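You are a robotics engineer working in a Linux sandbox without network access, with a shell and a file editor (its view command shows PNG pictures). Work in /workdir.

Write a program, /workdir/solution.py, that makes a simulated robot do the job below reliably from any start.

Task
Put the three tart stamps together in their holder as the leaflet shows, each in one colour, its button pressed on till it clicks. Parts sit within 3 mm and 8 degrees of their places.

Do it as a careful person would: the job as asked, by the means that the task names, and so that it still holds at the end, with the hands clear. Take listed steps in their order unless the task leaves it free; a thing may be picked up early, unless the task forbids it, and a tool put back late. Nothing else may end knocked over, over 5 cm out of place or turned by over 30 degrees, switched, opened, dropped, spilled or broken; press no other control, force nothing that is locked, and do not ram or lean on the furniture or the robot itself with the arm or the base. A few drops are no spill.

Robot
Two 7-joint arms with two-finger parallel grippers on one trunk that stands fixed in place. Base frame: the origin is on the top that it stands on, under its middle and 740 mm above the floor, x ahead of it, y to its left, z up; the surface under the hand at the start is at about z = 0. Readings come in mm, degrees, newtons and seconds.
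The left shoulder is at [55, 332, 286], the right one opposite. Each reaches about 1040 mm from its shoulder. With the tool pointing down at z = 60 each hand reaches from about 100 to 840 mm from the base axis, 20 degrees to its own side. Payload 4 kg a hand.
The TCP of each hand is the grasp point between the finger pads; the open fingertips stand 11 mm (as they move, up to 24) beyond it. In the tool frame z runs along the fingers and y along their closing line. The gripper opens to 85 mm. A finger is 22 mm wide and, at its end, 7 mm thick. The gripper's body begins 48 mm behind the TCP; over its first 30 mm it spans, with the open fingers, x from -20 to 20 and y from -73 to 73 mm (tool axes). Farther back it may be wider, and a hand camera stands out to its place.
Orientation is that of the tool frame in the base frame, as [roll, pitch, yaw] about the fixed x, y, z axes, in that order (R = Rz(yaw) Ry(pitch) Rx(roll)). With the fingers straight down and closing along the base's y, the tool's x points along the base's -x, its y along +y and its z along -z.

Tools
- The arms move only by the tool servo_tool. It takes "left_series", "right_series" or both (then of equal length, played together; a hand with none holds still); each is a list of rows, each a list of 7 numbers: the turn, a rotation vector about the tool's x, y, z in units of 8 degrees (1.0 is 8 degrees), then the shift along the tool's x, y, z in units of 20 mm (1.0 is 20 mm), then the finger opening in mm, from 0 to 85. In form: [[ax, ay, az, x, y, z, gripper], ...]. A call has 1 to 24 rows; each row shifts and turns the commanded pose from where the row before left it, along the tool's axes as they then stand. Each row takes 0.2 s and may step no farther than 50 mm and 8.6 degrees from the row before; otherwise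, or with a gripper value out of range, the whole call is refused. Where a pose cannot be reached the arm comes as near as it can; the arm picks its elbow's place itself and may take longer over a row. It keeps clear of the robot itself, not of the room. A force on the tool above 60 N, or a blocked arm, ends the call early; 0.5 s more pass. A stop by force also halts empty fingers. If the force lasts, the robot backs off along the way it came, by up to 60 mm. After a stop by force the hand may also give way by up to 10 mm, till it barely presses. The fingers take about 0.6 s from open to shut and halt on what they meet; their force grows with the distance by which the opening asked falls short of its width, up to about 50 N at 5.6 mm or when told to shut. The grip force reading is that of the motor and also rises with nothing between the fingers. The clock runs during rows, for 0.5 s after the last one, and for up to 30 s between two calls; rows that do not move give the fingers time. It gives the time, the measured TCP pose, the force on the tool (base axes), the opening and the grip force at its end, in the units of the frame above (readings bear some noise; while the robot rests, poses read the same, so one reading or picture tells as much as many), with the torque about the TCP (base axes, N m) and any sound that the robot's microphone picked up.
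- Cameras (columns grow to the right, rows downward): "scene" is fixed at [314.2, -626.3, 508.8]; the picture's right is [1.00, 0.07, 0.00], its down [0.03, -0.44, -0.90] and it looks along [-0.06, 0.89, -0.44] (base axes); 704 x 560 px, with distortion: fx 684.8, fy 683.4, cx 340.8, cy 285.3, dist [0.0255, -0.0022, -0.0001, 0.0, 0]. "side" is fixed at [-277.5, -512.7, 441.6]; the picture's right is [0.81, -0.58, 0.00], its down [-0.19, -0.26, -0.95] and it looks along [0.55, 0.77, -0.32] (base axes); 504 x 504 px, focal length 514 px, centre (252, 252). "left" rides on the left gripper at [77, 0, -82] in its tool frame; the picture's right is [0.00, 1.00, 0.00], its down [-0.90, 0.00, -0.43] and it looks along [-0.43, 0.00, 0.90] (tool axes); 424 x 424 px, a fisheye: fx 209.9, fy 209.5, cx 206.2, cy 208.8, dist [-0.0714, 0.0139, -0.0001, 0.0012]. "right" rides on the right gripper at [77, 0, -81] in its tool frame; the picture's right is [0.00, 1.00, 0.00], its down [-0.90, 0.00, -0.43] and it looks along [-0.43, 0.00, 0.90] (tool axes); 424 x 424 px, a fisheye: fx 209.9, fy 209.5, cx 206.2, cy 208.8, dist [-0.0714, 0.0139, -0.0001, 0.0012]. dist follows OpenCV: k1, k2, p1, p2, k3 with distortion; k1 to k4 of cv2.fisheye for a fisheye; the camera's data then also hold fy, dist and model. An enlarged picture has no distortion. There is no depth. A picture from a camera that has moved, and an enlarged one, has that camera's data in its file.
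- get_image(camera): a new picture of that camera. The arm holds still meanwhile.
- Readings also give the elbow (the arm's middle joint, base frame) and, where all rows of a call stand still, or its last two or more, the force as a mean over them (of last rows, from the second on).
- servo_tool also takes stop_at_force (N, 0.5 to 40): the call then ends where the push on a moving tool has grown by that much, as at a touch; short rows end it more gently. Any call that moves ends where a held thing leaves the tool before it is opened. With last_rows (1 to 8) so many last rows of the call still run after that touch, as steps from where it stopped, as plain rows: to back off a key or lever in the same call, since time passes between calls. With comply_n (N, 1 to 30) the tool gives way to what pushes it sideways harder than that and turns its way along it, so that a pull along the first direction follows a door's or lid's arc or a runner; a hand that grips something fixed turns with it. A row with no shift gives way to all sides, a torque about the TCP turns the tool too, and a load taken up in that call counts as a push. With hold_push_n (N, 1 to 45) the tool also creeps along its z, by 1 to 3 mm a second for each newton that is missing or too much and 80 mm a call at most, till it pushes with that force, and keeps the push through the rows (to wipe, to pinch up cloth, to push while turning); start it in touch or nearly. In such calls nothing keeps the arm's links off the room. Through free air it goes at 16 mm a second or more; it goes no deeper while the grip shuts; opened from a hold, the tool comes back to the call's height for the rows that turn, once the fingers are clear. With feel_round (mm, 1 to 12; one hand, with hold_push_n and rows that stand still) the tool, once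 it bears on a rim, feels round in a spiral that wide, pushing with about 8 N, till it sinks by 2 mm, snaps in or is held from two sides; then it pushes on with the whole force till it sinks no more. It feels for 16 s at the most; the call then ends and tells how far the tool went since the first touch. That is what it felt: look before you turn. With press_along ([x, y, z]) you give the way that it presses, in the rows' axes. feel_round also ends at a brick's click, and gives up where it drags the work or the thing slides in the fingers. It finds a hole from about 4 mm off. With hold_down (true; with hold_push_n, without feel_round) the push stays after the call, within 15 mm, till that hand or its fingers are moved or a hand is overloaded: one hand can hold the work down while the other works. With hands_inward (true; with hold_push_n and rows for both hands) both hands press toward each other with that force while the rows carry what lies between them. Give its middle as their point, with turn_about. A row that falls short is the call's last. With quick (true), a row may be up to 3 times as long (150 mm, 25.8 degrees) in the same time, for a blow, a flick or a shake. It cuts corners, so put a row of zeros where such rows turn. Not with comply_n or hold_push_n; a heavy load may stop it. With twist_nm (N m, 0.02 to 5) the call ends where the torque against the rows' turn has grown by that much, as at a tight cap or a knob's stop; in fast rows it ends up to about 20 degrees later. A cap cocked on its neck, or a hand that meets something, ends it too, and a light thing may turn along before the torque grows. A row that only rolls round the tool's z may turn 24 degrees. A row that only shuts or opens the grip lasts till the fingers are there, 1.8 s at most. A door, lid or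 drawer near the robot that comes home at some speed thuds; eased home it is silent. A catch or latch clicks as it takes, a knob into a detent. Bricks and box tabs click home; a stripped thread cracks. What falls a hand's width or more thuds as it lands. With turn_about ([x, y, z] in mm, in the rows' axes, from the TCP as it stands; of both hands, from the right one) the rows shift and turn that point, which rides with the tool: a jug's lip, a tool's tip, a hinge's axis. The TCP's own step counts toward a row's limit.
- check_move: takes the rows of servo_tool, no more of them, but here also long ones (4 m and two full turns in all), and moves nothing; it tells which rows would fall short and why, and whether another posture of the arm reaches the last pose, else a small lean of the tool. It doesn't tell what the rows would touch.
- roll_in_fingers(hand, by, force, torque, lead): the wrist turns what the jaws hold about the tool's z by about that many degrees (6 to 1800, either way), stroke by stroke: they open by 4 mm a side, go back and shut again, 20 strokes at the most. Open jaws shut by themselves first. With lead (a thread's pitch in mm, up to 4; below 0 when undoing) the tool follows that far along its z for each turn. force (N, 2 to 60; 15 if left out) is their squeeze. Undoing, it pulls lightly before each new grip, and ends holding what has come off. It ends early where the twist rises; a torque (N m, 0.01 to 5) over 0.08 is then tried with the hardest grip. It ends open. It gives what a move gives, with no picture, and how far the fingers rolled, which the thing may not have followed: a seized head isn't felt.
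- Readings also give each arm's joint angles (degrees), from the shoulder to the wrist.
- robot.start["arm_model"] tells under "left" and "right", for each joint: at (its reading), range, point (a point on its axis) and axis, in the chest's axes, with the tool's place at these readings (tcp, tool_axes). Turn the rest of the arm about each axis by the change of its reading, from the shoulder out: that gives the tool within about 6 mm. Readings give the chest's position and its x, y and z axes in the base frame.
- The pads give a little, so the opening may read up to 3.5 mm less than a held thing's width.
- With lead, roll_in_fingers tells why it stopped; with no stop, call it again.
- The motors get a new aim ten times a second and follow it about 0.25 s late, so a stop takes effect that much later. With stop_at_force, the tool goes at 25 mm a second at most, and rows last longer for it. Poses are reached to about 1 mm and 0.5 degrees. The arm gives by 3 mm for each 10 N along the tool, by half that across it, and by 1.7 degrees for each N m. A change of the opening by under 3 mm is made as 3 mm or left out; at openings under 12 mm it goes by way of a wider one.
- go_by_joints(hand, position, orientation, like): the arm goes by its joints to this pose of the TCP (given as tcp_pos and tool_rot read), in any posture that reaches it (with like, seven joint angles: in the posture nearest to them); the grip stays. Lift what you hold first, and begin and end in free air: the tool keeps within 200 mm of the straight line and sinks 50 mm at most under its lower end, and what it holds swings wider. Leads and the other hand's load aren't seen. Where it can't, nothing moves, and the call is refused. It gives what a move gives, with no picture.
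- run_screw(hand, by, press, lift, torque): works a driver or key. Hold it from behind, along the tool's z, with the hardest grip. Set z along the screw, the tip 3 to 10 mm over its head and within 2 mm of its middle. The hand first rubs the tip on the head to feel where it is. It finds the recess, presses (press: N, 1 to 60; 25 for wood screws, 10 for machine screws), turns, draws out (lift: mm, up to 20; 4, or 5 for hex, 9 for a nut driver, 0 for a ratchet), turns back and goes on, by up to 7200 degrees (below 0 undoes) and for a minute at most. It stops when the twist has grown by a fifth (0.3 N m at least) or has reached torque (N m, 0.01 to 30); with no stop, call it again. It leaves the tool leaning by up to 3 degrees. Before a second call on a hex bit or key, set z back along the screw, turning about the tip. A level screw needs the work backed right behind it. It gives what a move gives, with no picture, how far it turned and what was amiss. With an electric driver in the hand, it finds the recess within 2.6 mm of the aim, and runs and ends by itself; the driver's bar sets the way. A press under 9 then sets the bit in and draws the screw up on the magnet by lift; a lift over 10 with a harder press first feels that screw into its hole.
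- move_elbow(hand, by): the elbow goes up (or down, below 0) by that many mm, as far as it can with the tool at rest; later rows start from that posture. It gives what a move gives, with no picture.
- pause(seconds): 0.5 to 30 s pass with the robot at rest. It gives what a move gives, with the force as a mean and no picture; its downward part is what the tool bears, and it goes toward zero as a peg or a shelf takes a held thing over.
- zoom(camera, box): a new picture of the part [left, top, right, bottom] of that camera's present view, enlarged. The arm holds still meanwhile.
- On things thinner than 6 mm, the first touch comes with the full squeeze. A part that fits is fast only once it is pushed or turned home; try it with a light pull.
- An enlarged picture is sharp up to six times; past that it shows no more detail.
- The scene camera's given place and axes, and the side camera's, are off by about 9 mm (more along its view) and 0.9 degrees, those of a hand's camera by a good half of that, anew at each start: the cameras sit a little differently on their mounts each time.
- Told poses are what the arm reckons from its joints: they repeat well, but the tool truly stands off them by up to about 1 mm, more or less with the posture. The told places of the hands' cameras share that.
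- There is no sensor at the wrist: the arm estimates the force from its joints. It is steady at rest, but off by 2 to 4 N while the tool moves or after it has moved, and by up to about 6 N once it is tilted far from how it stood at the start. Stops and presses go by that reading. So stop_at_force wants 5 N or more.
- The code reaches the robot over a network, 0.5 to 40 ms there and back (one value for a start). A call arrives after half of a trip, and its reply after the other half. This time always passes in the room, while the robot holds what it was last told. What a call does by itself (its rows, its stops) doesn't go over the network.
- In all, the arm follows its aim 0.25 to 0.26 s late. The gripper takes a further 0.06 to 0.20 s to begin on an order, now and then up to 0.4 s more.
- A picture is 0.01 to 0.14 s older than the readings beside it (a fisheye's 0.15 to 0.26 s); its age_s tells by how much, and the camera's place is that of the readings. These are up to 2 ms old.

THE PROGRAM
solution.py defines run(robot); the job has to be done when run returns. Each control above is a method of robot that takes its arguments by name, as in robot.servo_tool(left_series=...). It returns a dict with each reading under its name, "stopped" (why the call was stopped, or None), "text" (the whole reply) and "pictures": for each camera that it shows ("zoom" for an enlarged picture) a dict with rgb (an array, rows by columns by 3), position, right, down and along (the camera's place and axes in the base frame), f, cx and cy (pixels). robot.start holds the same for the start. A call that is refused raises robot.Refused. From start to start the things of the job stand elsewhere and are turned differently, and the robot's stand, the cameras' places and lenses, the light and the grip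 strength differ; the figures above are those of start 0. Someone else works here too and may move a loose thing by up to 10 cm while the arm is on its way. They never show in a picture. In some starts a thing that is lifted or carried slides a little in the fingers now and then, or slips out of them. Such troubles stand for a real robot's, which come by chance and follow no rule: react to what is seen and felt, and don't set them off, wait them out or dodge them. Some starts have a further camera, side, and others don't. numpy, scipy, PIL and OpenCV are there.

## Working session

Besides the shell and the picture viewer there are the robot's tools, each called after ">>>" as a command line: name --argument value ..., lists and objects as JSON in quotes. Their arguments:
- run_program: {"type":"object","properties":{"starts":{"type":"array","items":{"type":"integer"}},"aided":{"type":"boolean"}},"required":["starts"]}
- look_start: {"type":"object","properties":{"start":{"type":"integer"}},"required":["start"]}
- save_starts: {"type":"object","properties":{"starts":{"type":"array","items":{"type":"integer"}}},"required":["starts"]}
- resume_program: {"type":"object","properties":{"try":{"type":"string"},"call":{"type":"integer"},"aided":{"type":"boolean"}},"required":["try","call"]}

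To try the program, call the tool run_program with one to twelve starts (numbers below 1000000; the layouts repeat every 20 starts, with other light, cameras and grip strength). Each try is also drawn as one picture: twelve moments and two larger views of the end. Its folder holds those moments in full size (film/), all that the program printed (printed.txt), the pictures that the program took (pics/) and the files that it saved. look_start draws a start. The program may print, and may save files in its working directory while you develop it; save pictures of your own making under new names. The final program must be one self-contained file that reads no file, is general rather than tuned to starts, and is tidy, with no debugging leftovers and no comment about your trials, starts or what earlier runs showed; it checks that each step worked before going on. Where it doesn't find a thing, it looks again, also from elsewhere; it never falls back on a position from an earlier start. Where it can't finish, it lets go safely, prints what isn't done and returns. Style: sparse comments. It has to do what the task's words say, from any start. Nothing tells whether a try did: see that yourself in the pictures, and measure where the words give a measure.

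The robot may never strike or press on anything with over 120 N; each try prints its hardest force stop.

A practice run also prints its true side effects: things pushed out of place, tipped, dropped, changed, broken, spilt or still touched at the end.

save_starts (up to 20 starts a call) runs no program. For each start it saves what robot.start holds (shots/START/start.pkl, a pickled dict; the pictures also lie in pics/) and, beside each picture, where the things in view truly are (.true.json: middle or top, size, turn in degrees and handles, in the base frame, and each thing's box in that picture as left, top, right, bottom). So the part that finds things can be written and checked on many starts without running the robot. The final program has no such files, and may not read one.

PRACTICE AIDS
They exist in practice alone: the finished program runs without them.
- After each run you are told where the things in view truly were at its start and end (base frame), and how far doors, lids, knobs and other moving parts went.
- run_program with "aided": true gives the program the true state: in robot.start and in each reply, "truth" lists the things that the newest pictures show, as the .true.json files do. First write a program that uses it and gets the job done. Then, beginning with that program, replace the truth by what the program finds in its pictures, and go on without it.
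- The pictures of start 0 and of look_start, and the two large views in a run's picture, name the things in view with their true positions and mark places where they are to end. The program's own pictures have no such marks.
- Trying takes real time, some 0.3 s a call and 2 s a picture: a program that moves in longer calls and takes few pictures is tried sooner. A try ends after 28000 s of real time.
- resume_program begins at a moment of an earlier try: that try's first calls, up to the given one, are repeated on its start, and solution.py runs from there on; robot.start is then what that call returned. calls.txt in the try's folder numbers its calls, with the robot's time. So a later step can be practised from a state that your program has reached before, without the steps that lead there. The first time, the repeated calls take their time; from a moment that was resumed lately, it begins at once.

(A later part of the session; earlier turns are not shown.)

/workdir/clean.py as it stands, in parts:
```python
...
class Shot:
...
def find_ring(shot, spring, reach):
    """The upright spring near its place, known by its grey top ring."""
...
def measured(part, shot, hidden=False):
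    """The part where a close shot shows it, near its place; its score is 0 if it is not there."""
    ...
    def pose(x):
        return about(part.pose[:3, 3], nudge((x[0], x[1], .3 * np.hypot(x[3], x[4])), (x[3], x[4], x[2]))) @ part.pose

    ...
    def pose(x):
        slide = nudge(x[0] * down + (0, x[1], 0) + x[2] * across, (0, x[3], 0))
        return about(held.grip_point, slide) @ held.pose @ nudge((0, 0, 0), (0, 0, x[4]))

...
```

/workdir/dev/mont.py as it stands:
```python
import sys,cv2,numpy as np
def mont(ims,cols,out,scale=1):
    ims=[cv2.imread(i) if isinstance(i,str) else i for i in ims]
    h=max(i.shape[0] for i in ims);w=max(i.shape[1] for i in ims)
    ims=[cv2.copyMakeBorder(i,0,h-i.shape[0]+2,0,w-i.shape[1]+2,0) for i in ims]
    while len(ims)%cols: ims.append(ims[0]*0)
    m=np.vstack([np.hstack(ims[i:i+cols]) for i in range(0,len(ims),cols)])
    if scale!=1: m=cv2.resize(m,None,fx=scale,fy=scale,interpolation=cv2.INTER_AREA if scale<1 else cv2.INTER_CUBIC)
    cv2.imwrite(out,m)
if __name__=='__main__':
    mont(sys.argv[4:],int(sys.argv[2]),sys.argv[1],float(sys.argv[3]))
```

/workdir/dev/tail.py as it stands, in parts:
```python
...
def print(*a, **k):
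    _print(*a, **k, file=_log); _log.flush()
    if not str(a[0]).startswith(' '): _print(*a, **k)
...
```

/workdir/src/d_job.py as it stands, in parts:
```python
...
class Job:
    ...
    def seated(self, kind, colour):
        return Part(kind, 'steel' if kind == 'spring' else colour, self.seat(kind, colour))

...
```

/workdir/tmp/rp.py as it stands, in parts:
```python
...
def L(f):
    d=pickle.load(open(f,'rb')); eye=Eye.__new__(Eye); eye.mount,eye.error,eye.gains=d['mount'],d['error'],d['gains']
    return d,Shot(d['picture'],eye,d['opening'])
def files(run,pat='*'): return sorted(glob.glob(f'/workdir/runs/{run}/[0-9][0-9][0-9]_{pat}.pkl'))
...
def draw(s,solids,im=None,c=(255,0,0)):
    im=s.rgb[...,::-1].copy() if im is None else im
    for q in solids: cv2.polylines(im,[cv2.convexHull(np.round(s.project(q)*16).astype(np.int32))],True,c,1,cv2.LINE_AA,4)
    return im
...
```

```bash
cd /workdir/tmp && cat > t7.py <<'E'
exec(open('rp.py').read().split("if __name__")[0])
run='025_start90'; ims=[]
for n in (165,166):
    d,s=L(files(run)[n]); job=Job.__new__(Job); job.holder=d['holder']
    p=job.seated('spring','green'); q=find_ring(s,p,10); print(q.pose[:3,3],q.score,find_ring(s,p,3).score,measured(p,s).score)
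    ims+=[draw(s,q.placed),cv2.cvtColor(np.uint8(np.clip(s.saturation*400,0,255)),cv2.COLOR_GRAY2BGR)]
mont(ims,4,'a.png',.8)
E
python3 t7.py
```

```text
[256.16  87.82  50.  ] 0.7346358597389345 0.5879320945666372 0.36416232536544585
[248.96  89.82  50.  ] 0.9737366564616123 1 0.7805794101093004
```

View /workdir/tmp/a.png

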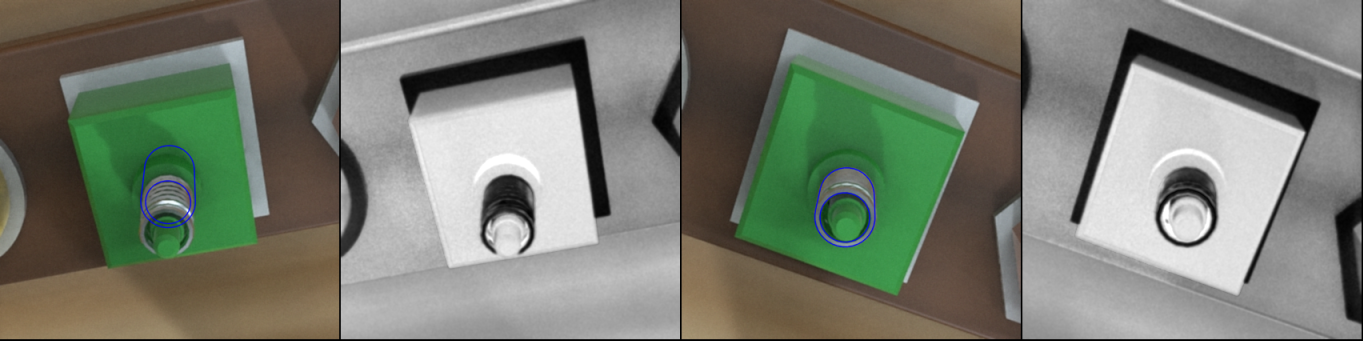

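```bash
cd /workdir && cat build.sh && wc -l src/*.py && cat src/d_job.py
```

```text
#!/bin/sh
cd /workdir && cat src/a_geometry.py src/b_vision.py src/c_arm.py src/d_job.py > clean.py && cp clean.py solution.py
[ "$1" = clean ] || cat dev/tail.py >> solution.py
[ "$1" = drops ] && cat dev/drops.py >> solution.py
[ "$1" = resume ] && cat dev/resume.py >> solution.py
python3 -c "import ast;ast.parse(open('/workdir/solution.py').read())"
  175 src/a_geometry.py
  544 src/b_vision.py
  149 src/c_arm.py
  776 src/d_job.py
 1644 total


SAFE_HEIGHT = 104
CARRY_GAP = 15
ROUNDS = 30
HUB = tool((270, 20, 420), 60, 0)
# Camera stations (x, y, heading) from which the table is looked over.
SURVEYS = (((200, -150, 90), (400, -200, 90), (420, 20, 90), (400, 320, 90), (220, 200, 90)),
           ((260, -60, 50), (380, 150, 50), (260, 280, 70), (180, 120, 130), (330, -330, 45)))
MAST_BRACKET = np.mgrid[0:73:8, -30:31:10, 76:113:12].reshape(3, -1).T
LEANS = (0, 10, 20, 30, 40, 50, 58, -10, -20, -30, -38, -48)
# Height over its seat at which a part is still free, and the most at which it counts as in.
HOVER = {'plunger': 9, 'shell': 48, 'spring': 42, 'button': 13}
ENTERED = {'plunger': 3, 'shell': 2, 'spring': 14, 'button': 4.5}
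# The score from which a part counts as seen on its seat; a button shows faintly against its shell.
PLAIN = {'plunger': .25, 'shell': .38, 'spring': .5, 'button': .12}
# Offsets that are tried one after another where a part catches.
WIGGLES = [np.zeros(3)] + [rot('z', first + angle)[0] * radius for radius, first in ((1.2, 0), (2, 30), (2.6, 0))
                           for angle in (0, 120, 240, 60, 180, 300)]

Plan = namedtuple('Plan', 'part grasp width place')


def clearance(pose, boxes, cloud):
    """The least distance from boxes that ride with the tool to the cloud, up to 20 mm."""
    points = apply(inverse(pose), cloud)
    points = points[((points > boxes.min((0, 1)) - 20) & (points < boxes.max((0, 1)) + 20)).all(1)][:, None]
    gaps = np.maximum(np.maximum(boxes[:, 0] - points, points - boxes[:, 1]), 0)
    return np.sqrt((gaps ** 2).sum(2).min(initial=400))


def lowest(pose, boxes):
    return pose[2, 3] + (boxes * pose[2, :3]).min(1).sum(1).min()


def similar(pose, other):
    return np.allclose(pose[:3, :3], other[:3, :3], atol=.06) and np.allclose(pose, other, atol=15)


def aloft(pose, boxes):
    return raised(pose, max(0, SAFE_HEIGHT - lowest(pose, boxes)))


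def viewpoint(pose, point, boxes):
    """A pose turned like pose from which the camera sees point past the fingers."""
    for distance in range(0, 400, 5):
        view = frame(point, pose[:3, :3]) @ frame(-np.array([35, 0, 115]) - distance * np.array([-.21, 0, .98]))
        if lowest(view, boxes) >= SAFE_HEIGHT:
            break
    return view


def laden(held, width):
    """The boxes of the hand and of the part that it holds."""
    return np.concatenate([hand_boxes(width), [[held.points.min(0), held.points.max(0)]]])


def skimming(way, boxes, cloud):
    """The way, sunk as low as the things under it allow."""
    poses, drops = [way[0], *path(way, 18, 7)], []
    for pose in poses:
        needed, drop = min(CARRY_GAP, clearance(pose, boxes, cloud)), 0
        while lowest(pose, boxes) - drop > CARRY_GAP + 5 and clearance(raised(pose, -drop - 5), boxes, cloud) >= needed:
            drop += 5
        drops.append(drop)
    return [raised(pose, -drop) for pose, drop in zip(poses, minimum_filter1d(drops, 3))]


def grasp_pose(point, width, heading, lean, depth):
    """The fingertips pass point by depth; near the table they take it with their lower corner."""
    sine, cosine, room = abs(np.sin(np.radians(lean))), np.cos(np.radians(lean)), point[2] - 3.2
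    corner = np.clip((11 * sine + 3 * cosine - room) / max(sine, .1), 0, 7)
    depth = min(depth, (room - (11 - corner) * sine) / cosine)
    return tool(point, heading, lean) @ frame((np.sign(lean) * corner, 0, depth - fingertip(width)))


def grasps(part, rough):
    """(awkwardness, pose, width) of the ways to take a part: across its axis, or if rough in any way."""
    kind, standing = KINDS[part.kind], not 15 < part.tilt < 165
    if rough or standing and not (part.kind == 'shell' and part.sides):
        headings = range(0, 360, 15)
    elif standing:
        headings = azimuth(part.pose[:3, 1]) + np.arange(0, 360, 360 / part.sides)
    else:
        headings = azimuth(part.axis) + np.array([0, 180])
    for heading in headings:
        ahead, across, _ = rot('z', heading).T
        span = (part.points - part.middle) @ across
        width = np.ptp(span) if rough or part.kind == 'shell' and not standing else kind.width
        if rough:
            points = [part.middle + across * (span.max() + span.min()) / 2 + ahead * shift for shift in (0, 8, -8)]
        else:
            points = [part.grip_point + part.axis * shift for shift in ((0,) if standing else (0, 5))]
        for (rank, point), lean, depth in product(enumerate(points), LEANS, (10, 3, -2) if standing else (10, 5)):
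            awkward = 2 * (abs(lean - 5) / 12) ** 2 + 4 * (10 - depth) + 5 * rank
            yield awkward, grasp_pose(point, width, heading, lean, depth), width


def seatings(held, seat):
    for yaw in np.arange(0, 360, 360 / (held.sides or 18)):
        yield 0, seat @ frame(turn=rot('z', yaw)) @ inverse(held.pose)


def set_downs(held, width, leans, spots, hindrance):
    """(awkwardness, pose) of the ways to put the held part on a free spot; leans have an awkwardness each."""
    for awkward, lean in leans:
        if not -55 < lean < 70:
            continue
        pose = tool((0, 0, 0), 0, lean)
        part = held.at(pose @ held.pose)
        foot, middle, way = part.points[:, 2].min(), part.middle, azimuth(part.axis)
        gap = max(0, foot - lowest(pose, hand_boxes(width)[:6]) + 3)
        for spot, heading in product(spots if gap < 4 else (), range(-40, 180, 20)):
            turn = rot('z', heading)
            later = hindrance(spot, 10 * round((way + heading) / 10)) if part.tilt > 15 else 0
            yield awkward + 10 * gap + later, frame((*(spot - (turn @ middle)[:2]), gap - foot), turn) @ pose


def rightings(held):
    """(awkwardness, lean) that leave the held part upright, or else on its side."""
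    upright, lying = np.degrees(np.arctan2(held.axis[0], -held.axis[2])), KINDS[held.kind].lying_tilt
    return [(awkward, wrapped(upright + way * tilt)) for way in (1, -1)
            for awkward, tilt in ((0, 0), (25, 9), (250, lying), (275, lying + 12))]


def follow(grasp, part, seen):
    """The grasp, moved along with the part; it turns with it only where that matters."""
    turn = azimuth(seen.pose[:3, :3] @ part.pose[0, :3])
    if part.tilt < 15:
        turn = wrapped(turn, 360 / part.sides) if part.kind == 'shell' and part.sides else 0
    return frame(seen.grip_point, rot('z', turn)) @ frame(-part.grip_point) @ grasp


def squared(held):
    """The part as the closing pads leave it: centred between them, its axis along them."""
    axis = held.axis * (1, 0, 1) / np.hypot(*held.axis[::2])
    straighten = about(held.grip_point, nudge((0, 0, 0), np.degrees(np.cross(held.axis, axis))))
    return held.at(frame((0, -held.grip_point[1], 0)) @ straighten @ held.pose)


class Job:
    def __init__(self, robot):
        self.arm = Arm(robot)
        self.holder = None
        self.loose = []
        self.stamps = {colour: [] for colour in STATIONS}
        self.survey, self.known, self.openings, self.clutter = [], [], [], MAST_BRACKET
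        self.held = self.basis = self.origin = self.missing = None
        self.tried = []

    # What is where

    def seat(self, kind, colour):
        return self.holder @ frame((0, STATIONS[colour], KINDS[kind].seat))

    def seated(self, kind, colour):
        return Part(kind, 'steel' if kind == 'spring' else colour, self.seat(kind, colour))

    def parts(self):
        return self.loose + [part for stamp in self.stamps.values() for part in stamp]

    def cloud(self, without=None):
        board = np.mgrid[-35:35:13j, -116:116:34j, 12:12:1j].reshape(3, -1).T
        rims = [resampled([*loop, loop[0]], 5) for loop in (solid[len(solid) // 2:] for solid in FRAMES)]
        parts = [apply(part.pose, surface_of(part.kind, part.colour)) for part in self.parts() if part is not without]
        return np.vstack([self.clutter, apply(self.holder, np.vstack([board, *rims])), *parts])

    def note(self, found):
        """Takes newly seen parts into the list of loose ones, the best sighting of each."""
        placed = {str(part) for stamp in self.stamps.values() for part in stamp if part.kind != 'spring'}
        for part in sorted(found, key=lambda part: part.score):
            if str(part) not in placed:
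                self.loose = [old for old in self.loose if np.linalg.norm(old.middle - part.middle) > 12
                              and (str(old) != str(part) or part.kind == 'spring')] + [part]

    def lose(self, part, why):
        self.loose = [other for other in self.loose if other is not part]
        self.missing = part
        raise Trouble(f'the {part} {why}')

    def map_clutter(self, shots, parts):
        self.survey += shots
        self.known += [solid for part in parts for solid in part.placed]
        self.openings = [(shot, opening_in(shot, [apply(self.holder, BOARD), *self.known])) for shot in self.survey]
        self.clutter = np.vstack([find_clutter(self.openings), MAST_BRACKET])

    def look_round(self, stations):
        arm, shots = self.arm, []
        for x, y, heading in stations:
            pose = tool((0, 0, 0), heading, 25)
            pose = frame((x, y, 430) - (pose @ arm.eye.mount)[:3, 3]) @ pose
            if self.go_high(pose):
                for left in (-15, -315):
                    tile = corners((-110, left, 0), (240, left + 330, 0)) @ rot('z', heading).T + (x, y, 0)
                    shots.append(arm.shoot(tile))
        return shots

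    def measure_holder(self, holder):
        """The holder's pose from close by, or None; this also calibrates the camera."""
        arm, views, score = self.arm, [], 0
        for heading, lean, height in ((100, 22, 190), (160, 0, 150), (70, -12, 170), (10, 18, 140), (-20, 0, 210)):
            pose = tool(apply(holder, (0, 0, height)), heading, lean) @ frame((-30, 0, 0))
            if arm.reaches([pose]):
                arm.move(pose, rest=3)
                views.append(arm.shoot(apply(holder, BOARD)))
        for _ in range(2 if views else 0):
            holder, score = calibrate(arm.eye, holder, views)
        return holder if score > .6 else None

    def get_bearings(self):
        eye, shots = self.arm.eye, []
        for stations in SURVEYS:
            shots += self.look_round(stations)
            eye.error = np.eye(4)
            eye.balance(shots)
            shots = [shot.again() for shot in shots]
            holder = find_holder(shots)
            self.holder = None if holder is None else self.measure_holder(holder)
            if self.holder is not None:
                shots = [shot.again() for shot in shots]
                self.note([part for shot in shots for part in find_parts(shot)])
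                return self.map_clutter(shots, self.loose)
        raise Trouble('the holder was not found')

    # Looking for a part that is not where it was

    def usable(self, views):
        boxes = self.boxes()
        return sorted((view for view in views if self.arm.strain(view) < 40 and clearance(view, boxes, self.clutter) > 12),
                      key=self.arm.strain)

    def overhead(self, point, back=0):
        return self.usable(viewpoint(tool(point, heading, lean), point, self.boxes()) @ frame((.21 * back, 0, -back))
                           for heading in range(-40, 181, 20) for lean in (0, 10, 25))

    def round_about(self, point):
        """Poses from which the camera sees point at a slant, past the hand."""
        views, mount, boxes = [], self.arm.eye.mount, self.boxes()
        for heading, lean, way in product(range(-20, 161, 30), (0, 20), range(0, 360, 30)):
            view = aloft(tool((0, 0, 0), heading, lean), boxes)
            camera = (view @ mount)[:3, 3]
            ray = -camera[2] * (rot('z', way) @ (.65, 0, 1))
            view = frame((point - ray - camera) * (1, 1, 0)) @ view
            line = point - np.linspace(0, .8, 20)[:, None] * ray
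            if ray @ (view @ mount)[:3, 2] > .76 * np.linalg.norm(ray) and clearance(view, boxes[:7], line) > 19:
                views.append(view)
        return self.usable(views)

    def visit(self, views):
        """Goes to the first of the views that can be reached, and takes those tried off the list."""
        while views:
            route = self.route(views.pop(0))
            if route:
                self.arm.move(*route, rest=3)
                return True
        return False

    def accounted(self, shot, colour, margin):
        """The part of the shot in which known things show that colour."""
        mask = shot.silhouette([solid for part in self.parts() if part.colour == colour for solid in part.placed], margin)
        if colour == 'steel':
            fittings = shot.silhouette([apply(self.holder, solid) for solid in FRAMES + SCREWS], margin)
            covers = [solid for stamp in self.stamps.values() for part in stamp[:2] for solid in part.placed]
            mask |= fittings & ~shot.silhouette(covers, -margin) | grown(built_over(shot, self.openings), margin / 2)
        return mask

    def spot_at(self, shot, pixel):
        """Where a part seen at pixel lies: on top of a fitted shell, or else on the table."""
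        high = shot.on_level(pixel, 53)
        if any(np.linalg.norm((high - shell.middle)[:2]) < 26 for stamp in self.stamps.values() for shell in stamp[1:2]):
            return high
        return shot.on_level(pixel, 15)

    def examine(self, wanted, spot):
        """Looks at spot from several sides; gives the part if that is what lies there."""
        arm, views, rays = self.arm, [], [np.array([0, 0, -1])]
        poses = self.round_about(spot)
        others = [solid for part in self.parts() for solid in part.placed]

        def sameness(pose):
            ray = spot - (pose @ arm.eye.mount)[:3, 3]
            effort = arm.strain(pose) + abs(heading_of(pose) - heading_of(arm.aim)) / 10
            return max(ray @ other for other in rays) / np.linalg.norm(ray) + effort / 200

        for _ in range(5):
            poses.sort(key=sameness)
            if len(views) == 4 or not self.visit(poses):
                break
            shot = arm.shoot(disc(spot, 28 + wanted.height / 2, (spot[2] - 15, spot[2] + wanted.height)))
            rays.append(shot.ray(shot.project(spot)))
            known = self.accounted(shot, wanted.colour, 1.5 * shot.scale(spot))
            view = stray_view(shot, wanted.colour, spot, known, others)
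            if view[1].sum() > 40 * shot.scale(spot) ** 2:
                views.append(view)
            elif len(rays) > 2 and not views:
                break
< truncated lines 309-497 >
...r = [other for other in found if str(other) == str(part) and np.linalg.norm(other.middle - part.middle) < 10]
        seen = max((measured(guess, shot) for guess in [part, *near]), key=lambda guess: guess.score)
        if seen.score < .28:
            self.lose(part, 'is not where it was')
        self.loose = [other for other in self.loose if other is not part]
        self.note([other for other in found if other.score > .85 and other not in near])
        self.note([seen])
        return seen

    def take(self, plan):
        arm = self.arm
        arm.opening = min(plan.width + 14, 85)
        self.travel(viewpoint(plan.grasp, plan.part.middle, self.boxes()))
        seen = self.confirm(plan.part)
        grasp = follow(plan.grasp, plan.part, seen)
        if clearance(grasp, self.boxes(), self.cloud(without=seen)) < .5:
            raise Trouble(f'something is in the way beside the {seen}')
        over = raised(grasp, seen.points[:, 2].max() + 8 - lowest(grasp, self.boxes()[:6]))
        arm.move(aloft(raised(over, 10), self.boxes()), raised(over, 10), step=14)
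        arm.move(over, step=4, rest=3)
        part = measured(seen, arm.shoot(np.vstack([seen.points + way for way in corners((-8, -8, 0), (8, 8, 0))])))
        if part.score < .22:
            self.lose(seen, 'is not where it was')
        grasp = follow(grasp, seen, part)
        arm.move(raised(grasp, over[2, 3] - grasp[2, 3]), step=4)
        if arm.lower(raised(grasp, 2)) and arm.pose[2, 3] > grasp[2, 3] + 3:
            self.lose(seen, 'could not be reached by the fingers')
        arm.settle(grasp, apply(inverse(grasp), part.grip_point))
        held = part.at(inverse(arm.pose) @ part.pose)
        arm.grip(0)
        if arm.width < 4 or part.tilt < 12 and not KINDS[part.kind].width - 2.5 < arm.width < plan.width + 2.5:
            self.lose(seen, f'was not gripped (the opening reads {arm.width:.1f} mm)')
        self.loose.remove(seen)
        self.held, self.origin = squared(held) if abs(held.axis[1]) < .3 else held, grasp

    def hold_shot(self):
        points = apply(self.arm.pose, self.held.points)
        return self.arm.shoot(np.vstack([points + way for way in corners((-3, -3, -14), (3, 3, 4))]))

    def study_hold(self):
        """Measures the part in the fingers while it still rests on its support, as a basis for seeing a slide."""
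        shot, held = self.hold_shot(), self.held
        resting = held.at(shot.tool @ held.pose)
        x, score = polish(held.bodies, lambda x, shot: inverse(shot.camera) @ slid(resting, x), (1, 1, 3), shot,
                          shot.hand, 2 * shot.scale(resting.middle))
        print('    study', x.round(2), round(score, 2))
        if score > .3:
            self.held = held.at(inverse(shot.tool) @ slid(resting, x))
        self.basis = in_fingers(self.held, shot, False)

    def has_slid(self):
        """Looks at the held part, and takes any slide in the fingers into account."""
        if self.arm.width < 4:
            raise Trouble(f'the {self.held} slipped from the fingers')
        if self.held.kind == 'spring':
            return False  # its coils look too much alike; it is seated by touch
        now = in_fingers(self.basis, self.hold_shot(), True)
        if not now.sides:
            now.pose = now.pose @ nudge((0, 0, 0), (0, 0, -azimuth((inverse(self.basis.pose) @ now.pose)[:3, 0])))
        moved = np.abs(now.points - self.basis.points).max()
        print('    hold', (now.middle - self.basis.middle).round(2), round(moved, 2), round(self.basis.score, 2), round(now.score, 2))
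        if moved < 1.2 or now.score < .3:
            return False
        self.held, self.basis = self.held.at(now.pose @ inverse(self.basis.pose) @ self.held.pose), now
        return True

    def release(self):
        """Opens the fingers and rises; the part counts as missing until it is seen again."""
        arm = self.arm
        if self.held:
            self.missing, self.held = self.held.at(arm.pose @ self.held.pose), None
        if arm.opening == 0:
            arm.grip(max(arm.width, 8) + 13)
        arm.move(aloft(raised(arm.aim, 20), self.boxes()), step=10)

    def set_down(self, place):
        self.carry(raised(place, CARRY_GAP))
        self.arm.lower(raised(place, -1), 2)
        self.release()

    def let_go(self):
        """Puts a held part back where it was taken, or failing that down where it is."""
        arm = self.arm
        if self.held and arm.width > 4 and not arm.snapped and 'left the tool' not in (arm.reading['stopped'] or ''):
            try:
                return self.set_down(self.origin)
            except Trouble:
                arm.lower(raised(arm.aim, -lowest(arm.aim, self.boxes())))
        if self.held or arm.opening == 0 or lowest(arm.aim, self.boxes()) < SAFE_HEIGHT - 5:
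            self.release()

    # Placing

    def station_shot(self, colour):
        middle = self.seat('plunger', colour)[:3, 3]
        return self.arm.shoot(np.vstack([disc(middle, 38, (12, 45)), disc(middle, 16, (95,))]))

    def in_place(self, part, colour, shot):
        """The part as the shot shows it on its seat, or None."""
        seen = measured(part, shot)
        tilt = tilted(seen, shot).tilt if part.kind == 'plunger' else 0
        off = np.linalg.norm((seen.pose - self.seat(part.kind, colour))[:3, 3])
        bare = part.kind == 'button' and find_ring(shot, self.seated('spring', colour), 3).score > .4
        print('    placed', (seen.pose[:2, 3] - self.seat(part.kind, colour)[:2, 3]).round(2), round(tilt, 1), round(seen.score, 2))
        return seen if seen.score > PLAIN[part.kind] and off < 4 and tilt < 3.5 and not bare else None

    def sight(self, seat, colour, shot):
        """The seat, moved to where the shot shows the frame or the part that lies in it."""
        stamp = self.stamps[colour]
        above = [disc(seat[:3, 3], 7, (50, 81))] if len(stamp) > 2 else []
        above += self.held.at(shot.tool @ self.held.pose).placed if self.held else []
        hidden = shot.hand | shot.silhouette(above, 5)
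        if stamp:
            base = measured(stamp[:2][-1], shot, hidden)
            pose, clear = raised(base.pose, seat[2, 3] - base.pose[2, 3]), base.score > .34
        else:
            pose = self.seat('plunger', colour)
            solids = [FRAMES[list(STATIONS).index(colour)] - (0, STATIONS[colour], pose[2, 3])]
            x, score = fit(solids, lambda x, shot: inverse(shot.camera) @ pose @ nudge((x[0], x[1], 0), (0, 0, x[2])),
                           (1.5, 1.5, 2), [(shot, filled_in(shot.masks['white']), hidden)], 12)
            pose, clear = pose @ nudge((x[0], x[1], 0), (0, 0, x[2])), score > .6
        print('    sight', (pose - seat)[:2, 3].round(2), round(wrapped(azimuth(pose[:3, 0]) - azimuth(seat[:3, 0]), 30), 1), round(base.score if stamp else score, 2))
        return pose if clear and np.linalg.norm((pose - seat)[:3, 3]) < 4 else seat

    def facing(self, seat, place):
        """The seat, turned as its shape allows to suit the tool at place."""
        yaw, sides = azimuth((inverse(seat) @ place @ self.held.pose)[:3, 0]), self.held.sides
        return seat @ frame(turn=rot('z', yaw - wrapped(yaw, 360 / sides) if sides else yaw))

    def fit_part(self, plan, colour):
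        arm, kind, stamp = self.arm, plan.part.kind, self.stamps[colour]
        seat = self.seat(kind, colour)
        arm.opening, arm.snapped = min(plan.width + 14, 85), False
        self.travel(viewpoint(plan.place, seat[:3, 3], self.boxes()))
        shot = self.station_shot(colour)
        if stamp and not self.in_place(stamp[-1], colour, shot):
            self.lose(stamp.pop(), 'is no longer in place')
        seat = self.sight(seat, colour, shot)
        self.take(plan)
        self.study_hold()
        self.carry(raised(self.facing(seat, plan.place) @ inverse(self.held.pose), HOVER[kind] + 10))
        self.has_slid()
        seat = self.facing(self.sight(seat, colour, self.station_shot(colour)), arm.aim)
        place = self.insert(seat)
        if kind == 'button':
            self.press(place, self.held.pose[:3, 3])
        self.release()
        self.travel(viewpoint(arm.aim, seat[:3, 3], self.boxes()))
        if not self.accept(self.missing.at(seat), colour):
            raise Trouble(f'the {plan.part} is not on its seat')

    def accept(self, part, colour):
        """Counts the part as fitted if it is seen on its seat or, for a button, once it has snapped on."""
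        fitted = seen = self.in_place(part, colour, self.station_shot(colour))
        if part.kind == 'button':
            fitted = self.arm.snapped or seen and self.press_on_top(seen)
        if fitted:
            self.stamps[colour].append(seen or part)
            self.missing, self.arm.snapped = None, False
        return fitted

    def insert(self, seat):
        """Lowers the part onto seat, feeling round where it catches, and gives the tool's pose for it."""
        arm, kind = self.arm, self.held.kind
        height, caught, wiggles = HOVER[kind], -np.inf, list(WIGGLES)
        for _ in range(len(WIGGLES) + 3):
            place = frame(wiggles[0]) @ seat @ inverse(self.held.pose)
            arm.settle(raised(place, height), self.held.pose[:3, 3])
            if height < 14 or not arm.lower(raised(place, 9), 2):
                arm.lower(raised(place, -3), 1)
            height = (arm.pose @ self.held.pose)[2, 3] - seat[2, 3]
            print('    touch', True, round(height, 2), wiggles[0][:2].round(1), (arm.pose @ self.held.pose)[:2, 3] - seat[:2, 3], arm.force)
            if height < ENTERED[kind]:
                return place
            arm.move(raised(place, height + 3), step=3, rest=2)
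            if abs(height - caught) < 3 or not self.has_slid():
                wiggles = wiggles[1:] + wiggles[:1]
            caught, height = height, (arm.aim @ self.held.pose)[2, 3] - seat[2, 3]
        raise Trouble(f'the {self.held} would not go on')

    def press(self, place, point):
        """Presses straight down, making up for the arm's sideways give, till the button snaps."""
        arm, start, rest = self.arm, self.arm.aim, self.arm.force
        while not arm.snapped:
            drift = apply(place, point) - apply(arm.pose, point) + .15 * (arm.force - rest)
            arm.play([frame((*np.clip(.8 * drift[:2], -1.5, 1.5), -3)) @ arm.aim] * 3)
            print('      press', (apply(arm.pose, point) - apply(place, point)).round(1), arm.force, arm.snapped)
            if arm.reading['stopped']:
                arm.aim = arm.pose
                break
            if arm.force[2] > 52 or arm.pose[2, 3] < place[2, 3] - 6 or arm.aim[2, 3] < place[2, 3] - 42:
                break
        arm.move(raised(start, arm.pose[2, 3] - start[2, 3]), step=6, rest=2)

    def press_on_top(self, button):
        """Presses a button with the shut fingers. It is on if it snaps, or bears the whole push at its full depth."""
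        arm, cloud, tip = self.arm, self.cloud(), np.array([0, 0, fingertip(0)])
        poses = [tool(apply(button.pose, (0, 0, button.height)), heading, 0) @ frame(-tip) for heading in range(0, 180, 15)]
        place = min(poses, key=lambda pose: self.cost(pose, 0, cloud))
        arm.grip(0)
        self.travel(raised(place, 15))
        arm.settle(raised(place, 12), tip)
        if arm.lower(raised(place, -4), 1):
            self.press(place, tip)
        home = arm.snapped or abs(arm.pose[2, 3] - place[2, 3]) < 2
        self.release()
        return home

    # The job

    def to_do(self):
        return [(kind, colour) for rank, kind in enumerate(STEPS) for colour, stamp in self.stamps.items()
                if len(stamp) <= rank]

    def find_again(self, part):
        """Looks first on the seat that the part was over, then round about."""
        self.missing = None
        for colour, stamp in self.stamps.items():
            seated = self.seated(part.kind, colour)
            distance = np.linalg.norm((seated.middle - part.middle)[:2])
            due = str(seated) == str(part) and len(stamp) == STEPS.index(part.kind)
            if distance < 50 and len(stamp) == 1:
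                # A knock can leave a plunger on its frame's rim, which only touch tells; so it is fitted anew.
                self.loose.append(stamp.pop())
            if due and distance < 20 and self.visit(self.overhead(seated.pose[:3, 3])):
                if part.kind in ('spring', 'button'):
                    if self.accept(seated, colour):
                        return
                elif seen := self.in_place(seated, colour, self.station_shot(colour)):
                    self.loose.append(seen)
                    return
        self.search_near(part)

    def put_aside(self, parts):
        for part in parts:
            if plan := self.plan_righting(part):
                self.take(plan)
                self.set_down(plan.place)
                return True
        return False

    def advance(self, kind, colour):
        """Does the next thing toward fitting that part; tells whether there was any."""
        if self.missing:
            self.find_again(self.missing)
            return True
        seated = self.seated(kind, colour)
        wanted = sorted((part for part in self.loose if str(part) == str(seated)),
                        key=lambda part: np.linalg.norm(part.middle - self.holder[:3, 3]))
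        in_the_way = [part for part in self.loose if not (kind == 'plunger' and part in wanted)
                      and np.linalg.norm((part.points - seated.middle)[:, :2], axis=1).min() < 26]
        if self.put_aside(in_the_way):
            return True
        for part in wanted:
            if plan := self.plan_seating(part, seated.pose):
                self.fit_part(plan, colour)
                return True
        if self.put_aside(wanted):
            return True
        self.loose = [part for part in self.loose if part not in wanted]
        return any(map(self.search_near, wanted)) or self.search_table(seated)

    def work(self):
        rounds = Counter()
        while self.to_do() and rounds[self.to_do()[0]] < ROUNDS:
            step = self.to_do()[0]
            rounds[step] += 1
            try:
                self.let_go()
                self.unwind()
                if not self.advance(*step):
                    return
            except Trouble as trouble:
                print(f'Trouble: {trouble}')

    def withdraw(self):
        self.let_go()
        self.unwind()
        self.go_high(HUB)


def run(robot):
    park_left(robot)
    job = Job(robot)
    for stages in ((job.get_bearings, job.work), (job.withdraw,)):
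        try:
            for stage in stages:
                stage()
        except (Trouble, robot.Refused) as trouble:
            print(f'Stopped: {trouble}')
    left = ', '.join(f'{kind} of the {colour} stamp' for kind, colour in job.to_do())
    print(f'Not done: {left}' if left else 'All three stamps are put together.')
```

```bash
cd /workdir && cat src/a_geometry.py src/c_arm.py
```

```text
"""Assembles the three tart stamps in their holder, with the right arm and its hand camera."""
from collections import Counter, namedtuple
from functools import cached_property, lru_cache
from itertools import product

import cv2
import numpy as np
from scipy.ndimage import map_coordinates, minimum_filter1d
from scipy.spatial import KDTree
from scipy.spatial.transform import Rotation

# Lengths are in mm, angles in degrees, poses are 4 x 4 matrices.
SIDES = {'yellow': 0, 'green': 4, 'orange': 6, 'steel': 0}
STATIONS = {'yellow': 72, 'green': 0, 'orange': -72}
STEPS = ('plunger', 'shell', 'spring', 'button')

# Bodies are convex and stacked: (has the stamp's shape, profile of (half width, height)).
Kind = namedtuple('Kind', 'bodies width grip_height seat lying_tilt')
KINDS = {
    'plunger': Kind(((True, ((17.8, 0), (17.8, 6.6), (17, 7.4))), (False, ((4, 7.4), (4, 60))),
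                     (False, ((3, 60), (3, 67.5), (1.8, 69)))), 8, 43, 12, 104),
    'shell': Kind(((True, ((21.5, 0), (21.5, 25.3), (20, 26.8))), (False, ((9, 26.8), (9, 34)))), 43, 17, 16, 90),
    'spring': Kind(((False, ((6.3, .5), (6.3, 21.2))), (False, ((5.2, 21.3), (5.2, 21.4)))), 13.6, 13, 50, 90),
    'button': Kind(((False, ((8, 0), (8, 10))), (False, ((14, 10), (14, 18.5), (11.2, 20.5)))), 27.8, 14, 72.5, 75),
}


def rot(axes, angles):
    return Rotation.from_euler(axes, angles, degrees=True).as_matrix()


def frame(position=(0, 0, 0), turn=np.eye(3)):
    pose = np.eye(4)
    pose[:3, :3], pose[:3, 3] = turn, position
    return pose


def nudge(shift, turn=(0, 0, 0)):
    return frame(shift, Rotation.from_rotvec(turn, degrees=True).as_matrix())


def inverse(pose):
    return frame(-pose[:3, 3] @ pose[:3, :3], pose[:3, :3].T)


def apply(pose, points):
    return np.asarray(points, float) @ pose[:3, :3].T + pose[:3, 3]


def raised(pose, by):
    return frame((0, 0, by)) @ pose


def wrapped(angle, period=360):
    return (angle + period / 2) % period - period / 2


def azimuth(vector):
    return np.degrees(np.arctan2(vector[1], vector[0]))


def tool(position, heading, lean):
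    """The camera stands toward heading; a lean points the fingers that way too."""
    return frame(position, rot('z', heading) @ rot('y', -lean) @ np.diag([1., -1, -1]))


def heading_of(pose):
    return wrapped(azimuth(pose[:3, 1]) + 30) + 60


def lean_of(pose):
    return np.degrees(np.arctan2(pose[2, 0], -pose[2, 2]))


def about(point, motion):
    return frame(point) @ motion @ frame(np.negative(point))


def ring(sides, half_width, height):
    angles = (np.arange(sides or 36) + .5) * 2 * np.pi / (sides or 36)
    radius = half_width / np.cos(np.pi / sides) if sides else half_width
    return np.c_[radius * np.cos(angles), radius * np.sin(angles), np.full(len(angles), height)]


def disc(centre, radius, heights):
    return np.vstack([ring(0, radius, height) for height in heights]) + centre * (1, 1, 0)


def corners(low, high):
    return np.array([[x, y, z] for x in (low[0], high[0]) for y in (low[1], high[1]) for z in (low[2], high[2])])


def resampled(line, spacing):
    line = np.array(line, float)
    along = np.r_[0, np.cumsum(np.linalg.norm(np.diff(line, axis=0), axis=1))]
    at = np.union1d(np.arange(0, along[-1], spacing), along)
    return np.stack([np.interp(at, along, column) for column in line.T], 1)


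@lru_cache(None)
def bodies_of(kind, colour):
    return [np.array([ring(SIDES[colour] * shaped, *point) for point in profile])
            for shaped, profile in KINDS[kind].bodies]


@lru_cache(None)
def surface_of(kind, colour):
    points = []
    for shaped, profile in KINDS[kind].bodies:
        for point in resampled([(1, profile[0][1]), *profile, (1, profile[-1][1])], 6):
            loop = ring(SIDES[colour] * shaped, *point)
            points.append(resampled([*loop, loop[0]], 5) if len(loop) < 36 else loop[::2 if point[0] > 5 else 6])
    return np.vstack(points)


FRAMES = [np.vstack([ring(SIDES[colour], 26, z) for z in (12, 16)]) + [0, y, 0] for colour, y in STATIONS.items()]
SCREWS = [ring(0, 4.5, 13) + (x, y, 0) for x in (-26, 26) for y in (-108, 108)]
BOARD = corners((-36, -116, 0), (36, 116, 12))


class Part:
    def __init__(self, kind, colour, pose, score=1.):
        self.kind, self.colour, self.pose, self.score = kind, colour, pose, score
        self.bodies = bodies_of(kind, colour)
        self.solids = [body.reshape(-1, 3) for body in self.bodies]
        self.height = self.bodies[-1][-1, 0, 2]

    def __str__(self):
        return f'{self.colour} {self.kind}'

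    def at(self, pose, score=1.):
        return Part(self.kind, self.colour, pose, score)

    @property
    def placed(self):
        return [apply(self.pose, solid) for solid in self.solids]

    @property
    def points(self):
        return np.vstack(self.placed)

    @property
    def middle(self):
        return apply(self.pose, (0, 0, self.height / 2))

    @property
    def axis(self):
        return self.pose[:3, 2]

    @property
    def tilt(self):
        return np.degrees(np.arccos(np.clip(self.axis[2], -1, 1)))

    @property
    def grip_point(self):
        return apply(self.pose, (0, 0, KINDS[self.kind].grip_height))

    @property
    def sides(self):
        return SIDES[self.colour] if self.kind in ('plunger', 'shell') else 0


def fingertip(opening):
    return np.interp(opening, (0, 14, 27, 43, 60, 85), (24.3, 24.3, 23.7, 22.2, 19.2, 11.2))


def hand_boxes(opening):
    """The hand as boxes (low corner, high corner) in the tool frame."""
    tip, half = fingertip(opening), opening / 2
    finger = np.array([[(-11, half, tip - 15), (11, half + 8, tip)], [(-11, half, tip - 40), (11, half + 18, tip - 11)],
                       [(-15, half, -50), (15, min(half + 32, 73), tip - 36)]])
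    other = np.sort(finger * (1, -1, 1), axis=1)
    body = [[(-20, -73, -88), (20, 73, -45)], [(-38, -38, -145), (38, 38, -88)], [(-54, -22, -118), (-28, 22, -78)],
            [(30, -17, -118), (99, 17, -78)], [(30, -46, -162), (80, 46, -118)], [(-46, -46, -356), (46, 46, -145)]]
    return np.concatenate([finger, other, body])


class Trouble(Exception):
    """A step did not work; the job goes on from a fresh look."""


class Arm:
    """The right arm. aim is the pose last commanded, from which the next rows start."""

    def __init__(self, robot):
        self.robot, self.reading = robot, robot.start
        self.aim, self.opening, self.snapped = self.pose, 85., False
        self.eye = Eye(robot.start['pictures']['right'], self.pose)
        self.shoulder = np.add(robot.start['chest position'], robot.start['arm_model']['right']['point'][1])

    @property
    def pose(self):
        return frame(self.reading['right_tcp_pos'], rot('xyz', self.reading['right_tool_rot']))

    @property
    def width(self):
        return self.reading['right_width']

    @property
    def force(self):
        return np.array(self.reading['right_contact_force'])

    @property
    def contorted(self):
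        angles = self.reading['right_joint angles']
        return angles[5] < 10 or abs(angles[4]) > 100 or abs(angles[2]) > 55

    def swing(self, goal):
        """Goes to goal by the joints, with the elbow up and the wrist bent down."""
        facing = azimuth(goal[:3, 3] - self.shoulder)
        reply = go_by_joints(self.robot, 'right', goal, [facing, 15, 0, 70, 0, 95, heading_of(goal) - facing])
        if reply:
            self.reading = reply
            self.aim = self.pose if reply['stopped'] else goal
        return reply is not None

    def rows(self, poses):
        steps = [inverse(before) @ after for before, after in zip([self.aim, *poses], poses)]
        return [[*(Rotation.from_matrix(step[:3, :3]).as_rotvec(degrees=True) / 8).tolist(),
                 *(step[:3, 3] / 20).tolist(), float(self.opening)] for step in steps]

    def reaches(self, goals):
        try:
            reply = self.robot.check_move(right_series=self.rows(path([self.aim, *goals], 1000, 60)))
        except self.robot.Refused:
            return False
        return 'fall short' not in reply['text']

    def play(self, poses, **options):
        self.reading = self.robot.servo_tool(right_series=self.rows(poses), **options)
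        self.aim = poses[-1]
        self.snapped |= any('snap' in line or 'click' in line for line in self.reading['text'].splitlines()
                            if line.startswith('heard'))
        if 'left the tool' in (self.reading['stopped'] or ''):
            self.aim = self.pose
            raise Trouble('the part slipped from the fingers')

    def move(self, *goals, step=35, rest=0):
        poses = path([self.aim, *goals], step, 8)
        poses += [poses[-1] if poses else self.aim] * rest
        for first in range(0, len(poses), 24):
            self.play(poses[first:first + 24])
            if self.reading['stopped'] or 'out of reach' in self.reading['text']:
                self.aim = self.pose
                raise Trouble(self.reading['stopped'] or 'a pose was out of reach')

    def settle(self, goal, point, step=12):
        """Goes to goal and corrects what is left of the error at point, which is in the tool frame."""
        self.move(goal, step=step, rest=3)
        for _ in range(3):
            miss = apply(goal, point) - apply(self.pose, point)
            if np.hypot(*miss[:2]) < .35 and abs(miss[2]) < .8:
                break
            self.aim = frame(-miss) @ goal
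            self.move(goal, rest=3)

    def lower(self, goal, step=4, force=8):
        """Goes down to goal until something is felt, and tells whether it was."""
        poses = path([self.aim, goal], step, 8)
        for first in range(0, len(poses), 24):
            self.play(poses[first:first + 24], stop_at_force=force)
            if self.reading['stopped']:
                self.aim = raised(goal, self.pose[2, 3] - goal[2, 3])
                return True
        return False

    def grip(self, opening):
        self.opening = min(opening, 85.)
        self.move(rest=4)

    def shoot(self, points):
        reply = self.robot.zoom(camera='right', box=self.eye.box(self.pose, points))
        return Shot(reply['pictures']['zoom'], self.eye, self.width)

    def strain(self, pose):
        """How awkward a pose is for the arm; infinite where it is not worth trying."""
        wrist = apply(pose, (0, 0, -310)) - self.shoulder
        reach, turn = np.linalg.norm(wrist), abs(wrapped(heading_of(pose) - azimuth(wrist)))
        if not 250 < reach < 718 or turn > 125:
            return np.inf
        dip = np.arccos((314 ** 2 + reach ** 2 - 420 ** 2) / (2 * 314 * reach)) - np.arcsin(wrist[2] / reach)
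        forearm = rot('z', azimuth(wrist)) @ (np.cos(dip), 0, -np.sin(dip))
        bend = np.degrees(np.arccos(forearm @ pose[:3, 2]))
        if bend > 114:
            return np.inf
        return max(0, reach - 660) / 3 + max(0, turn - 70) / 4 + max(0, bend - 95) + max(0, 25 - bend)


def path(goals, step, turn):
    """Poses from goal to goal, turning the way round that keeps the wrist within its range."""
    poses = []
    for start, end in zip(goals, goals[1:]):
        first, last = heading_of(start), heading_of(end)
        base = rot('z', -first) @ start[:3, :3]
        rest = Rotation.from_matrix(base.T @ rot('z', -last) @ end[:3, :3]).as_rotvec(degrees=True)
        shift = end[:3, 3] - start[:3, 3]
        count = int(np.ceil(max(np.linalg.norm(shift) / step, (abs(last - first) + np.linalg.norm(rest)) / turn) - 1e-6))
        for share in np.arange(1, count + 1) / max(count, 1):
            poses.append(frame(start[:3, 3] + share * shift, rot('z', first + share * (last - first)) @ base)
                         @ nudge((0, 0, 0), share * rest))
    return poses


def go_by_joints(robot, hand, pose, like):
    orientation = Rotation.from_matrix(pose[:3, :3]).as_euler('xyz', degrees=True).tolist()
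    try:
        return robot.go_by_joints(hand=hand, position=pose[:3, 3].tolist(), orientation=orientation,
                                  like=[float(angle) for angle in like])
    except robot.Refused:
        return None


def park_left(robot):
    """Raises the left arm over its own base, clear of the work and of the wall beside it."""
    model = robot.start['arm_model']['left']
    chest = frame(robot.start['chest position'], np.transpose(robot.start['chest axes']))
    for posture in ((0, -15, 0, 65, 0, 35), (0, -5, 0, 75, 0, 45), (0, 0, 0, 50, 0, 20)):
        angles = [*posture, model['at'][6]]
        pose = frame(model['tcp'], np.transpose(model['tool_axes']))
        for axis, point, change in list(zip(model['axis'], model['point'], np.subtract(angles, model['at'])))[::-1]:
            pose = nudge(point, np.multiply(axis, change)) @ frame(np.negative(point)) @ pose
        reply = go_by_joints(robot, 'left', chest @ pose, angles)
        if reply and not reply['stopped']:
            return
```

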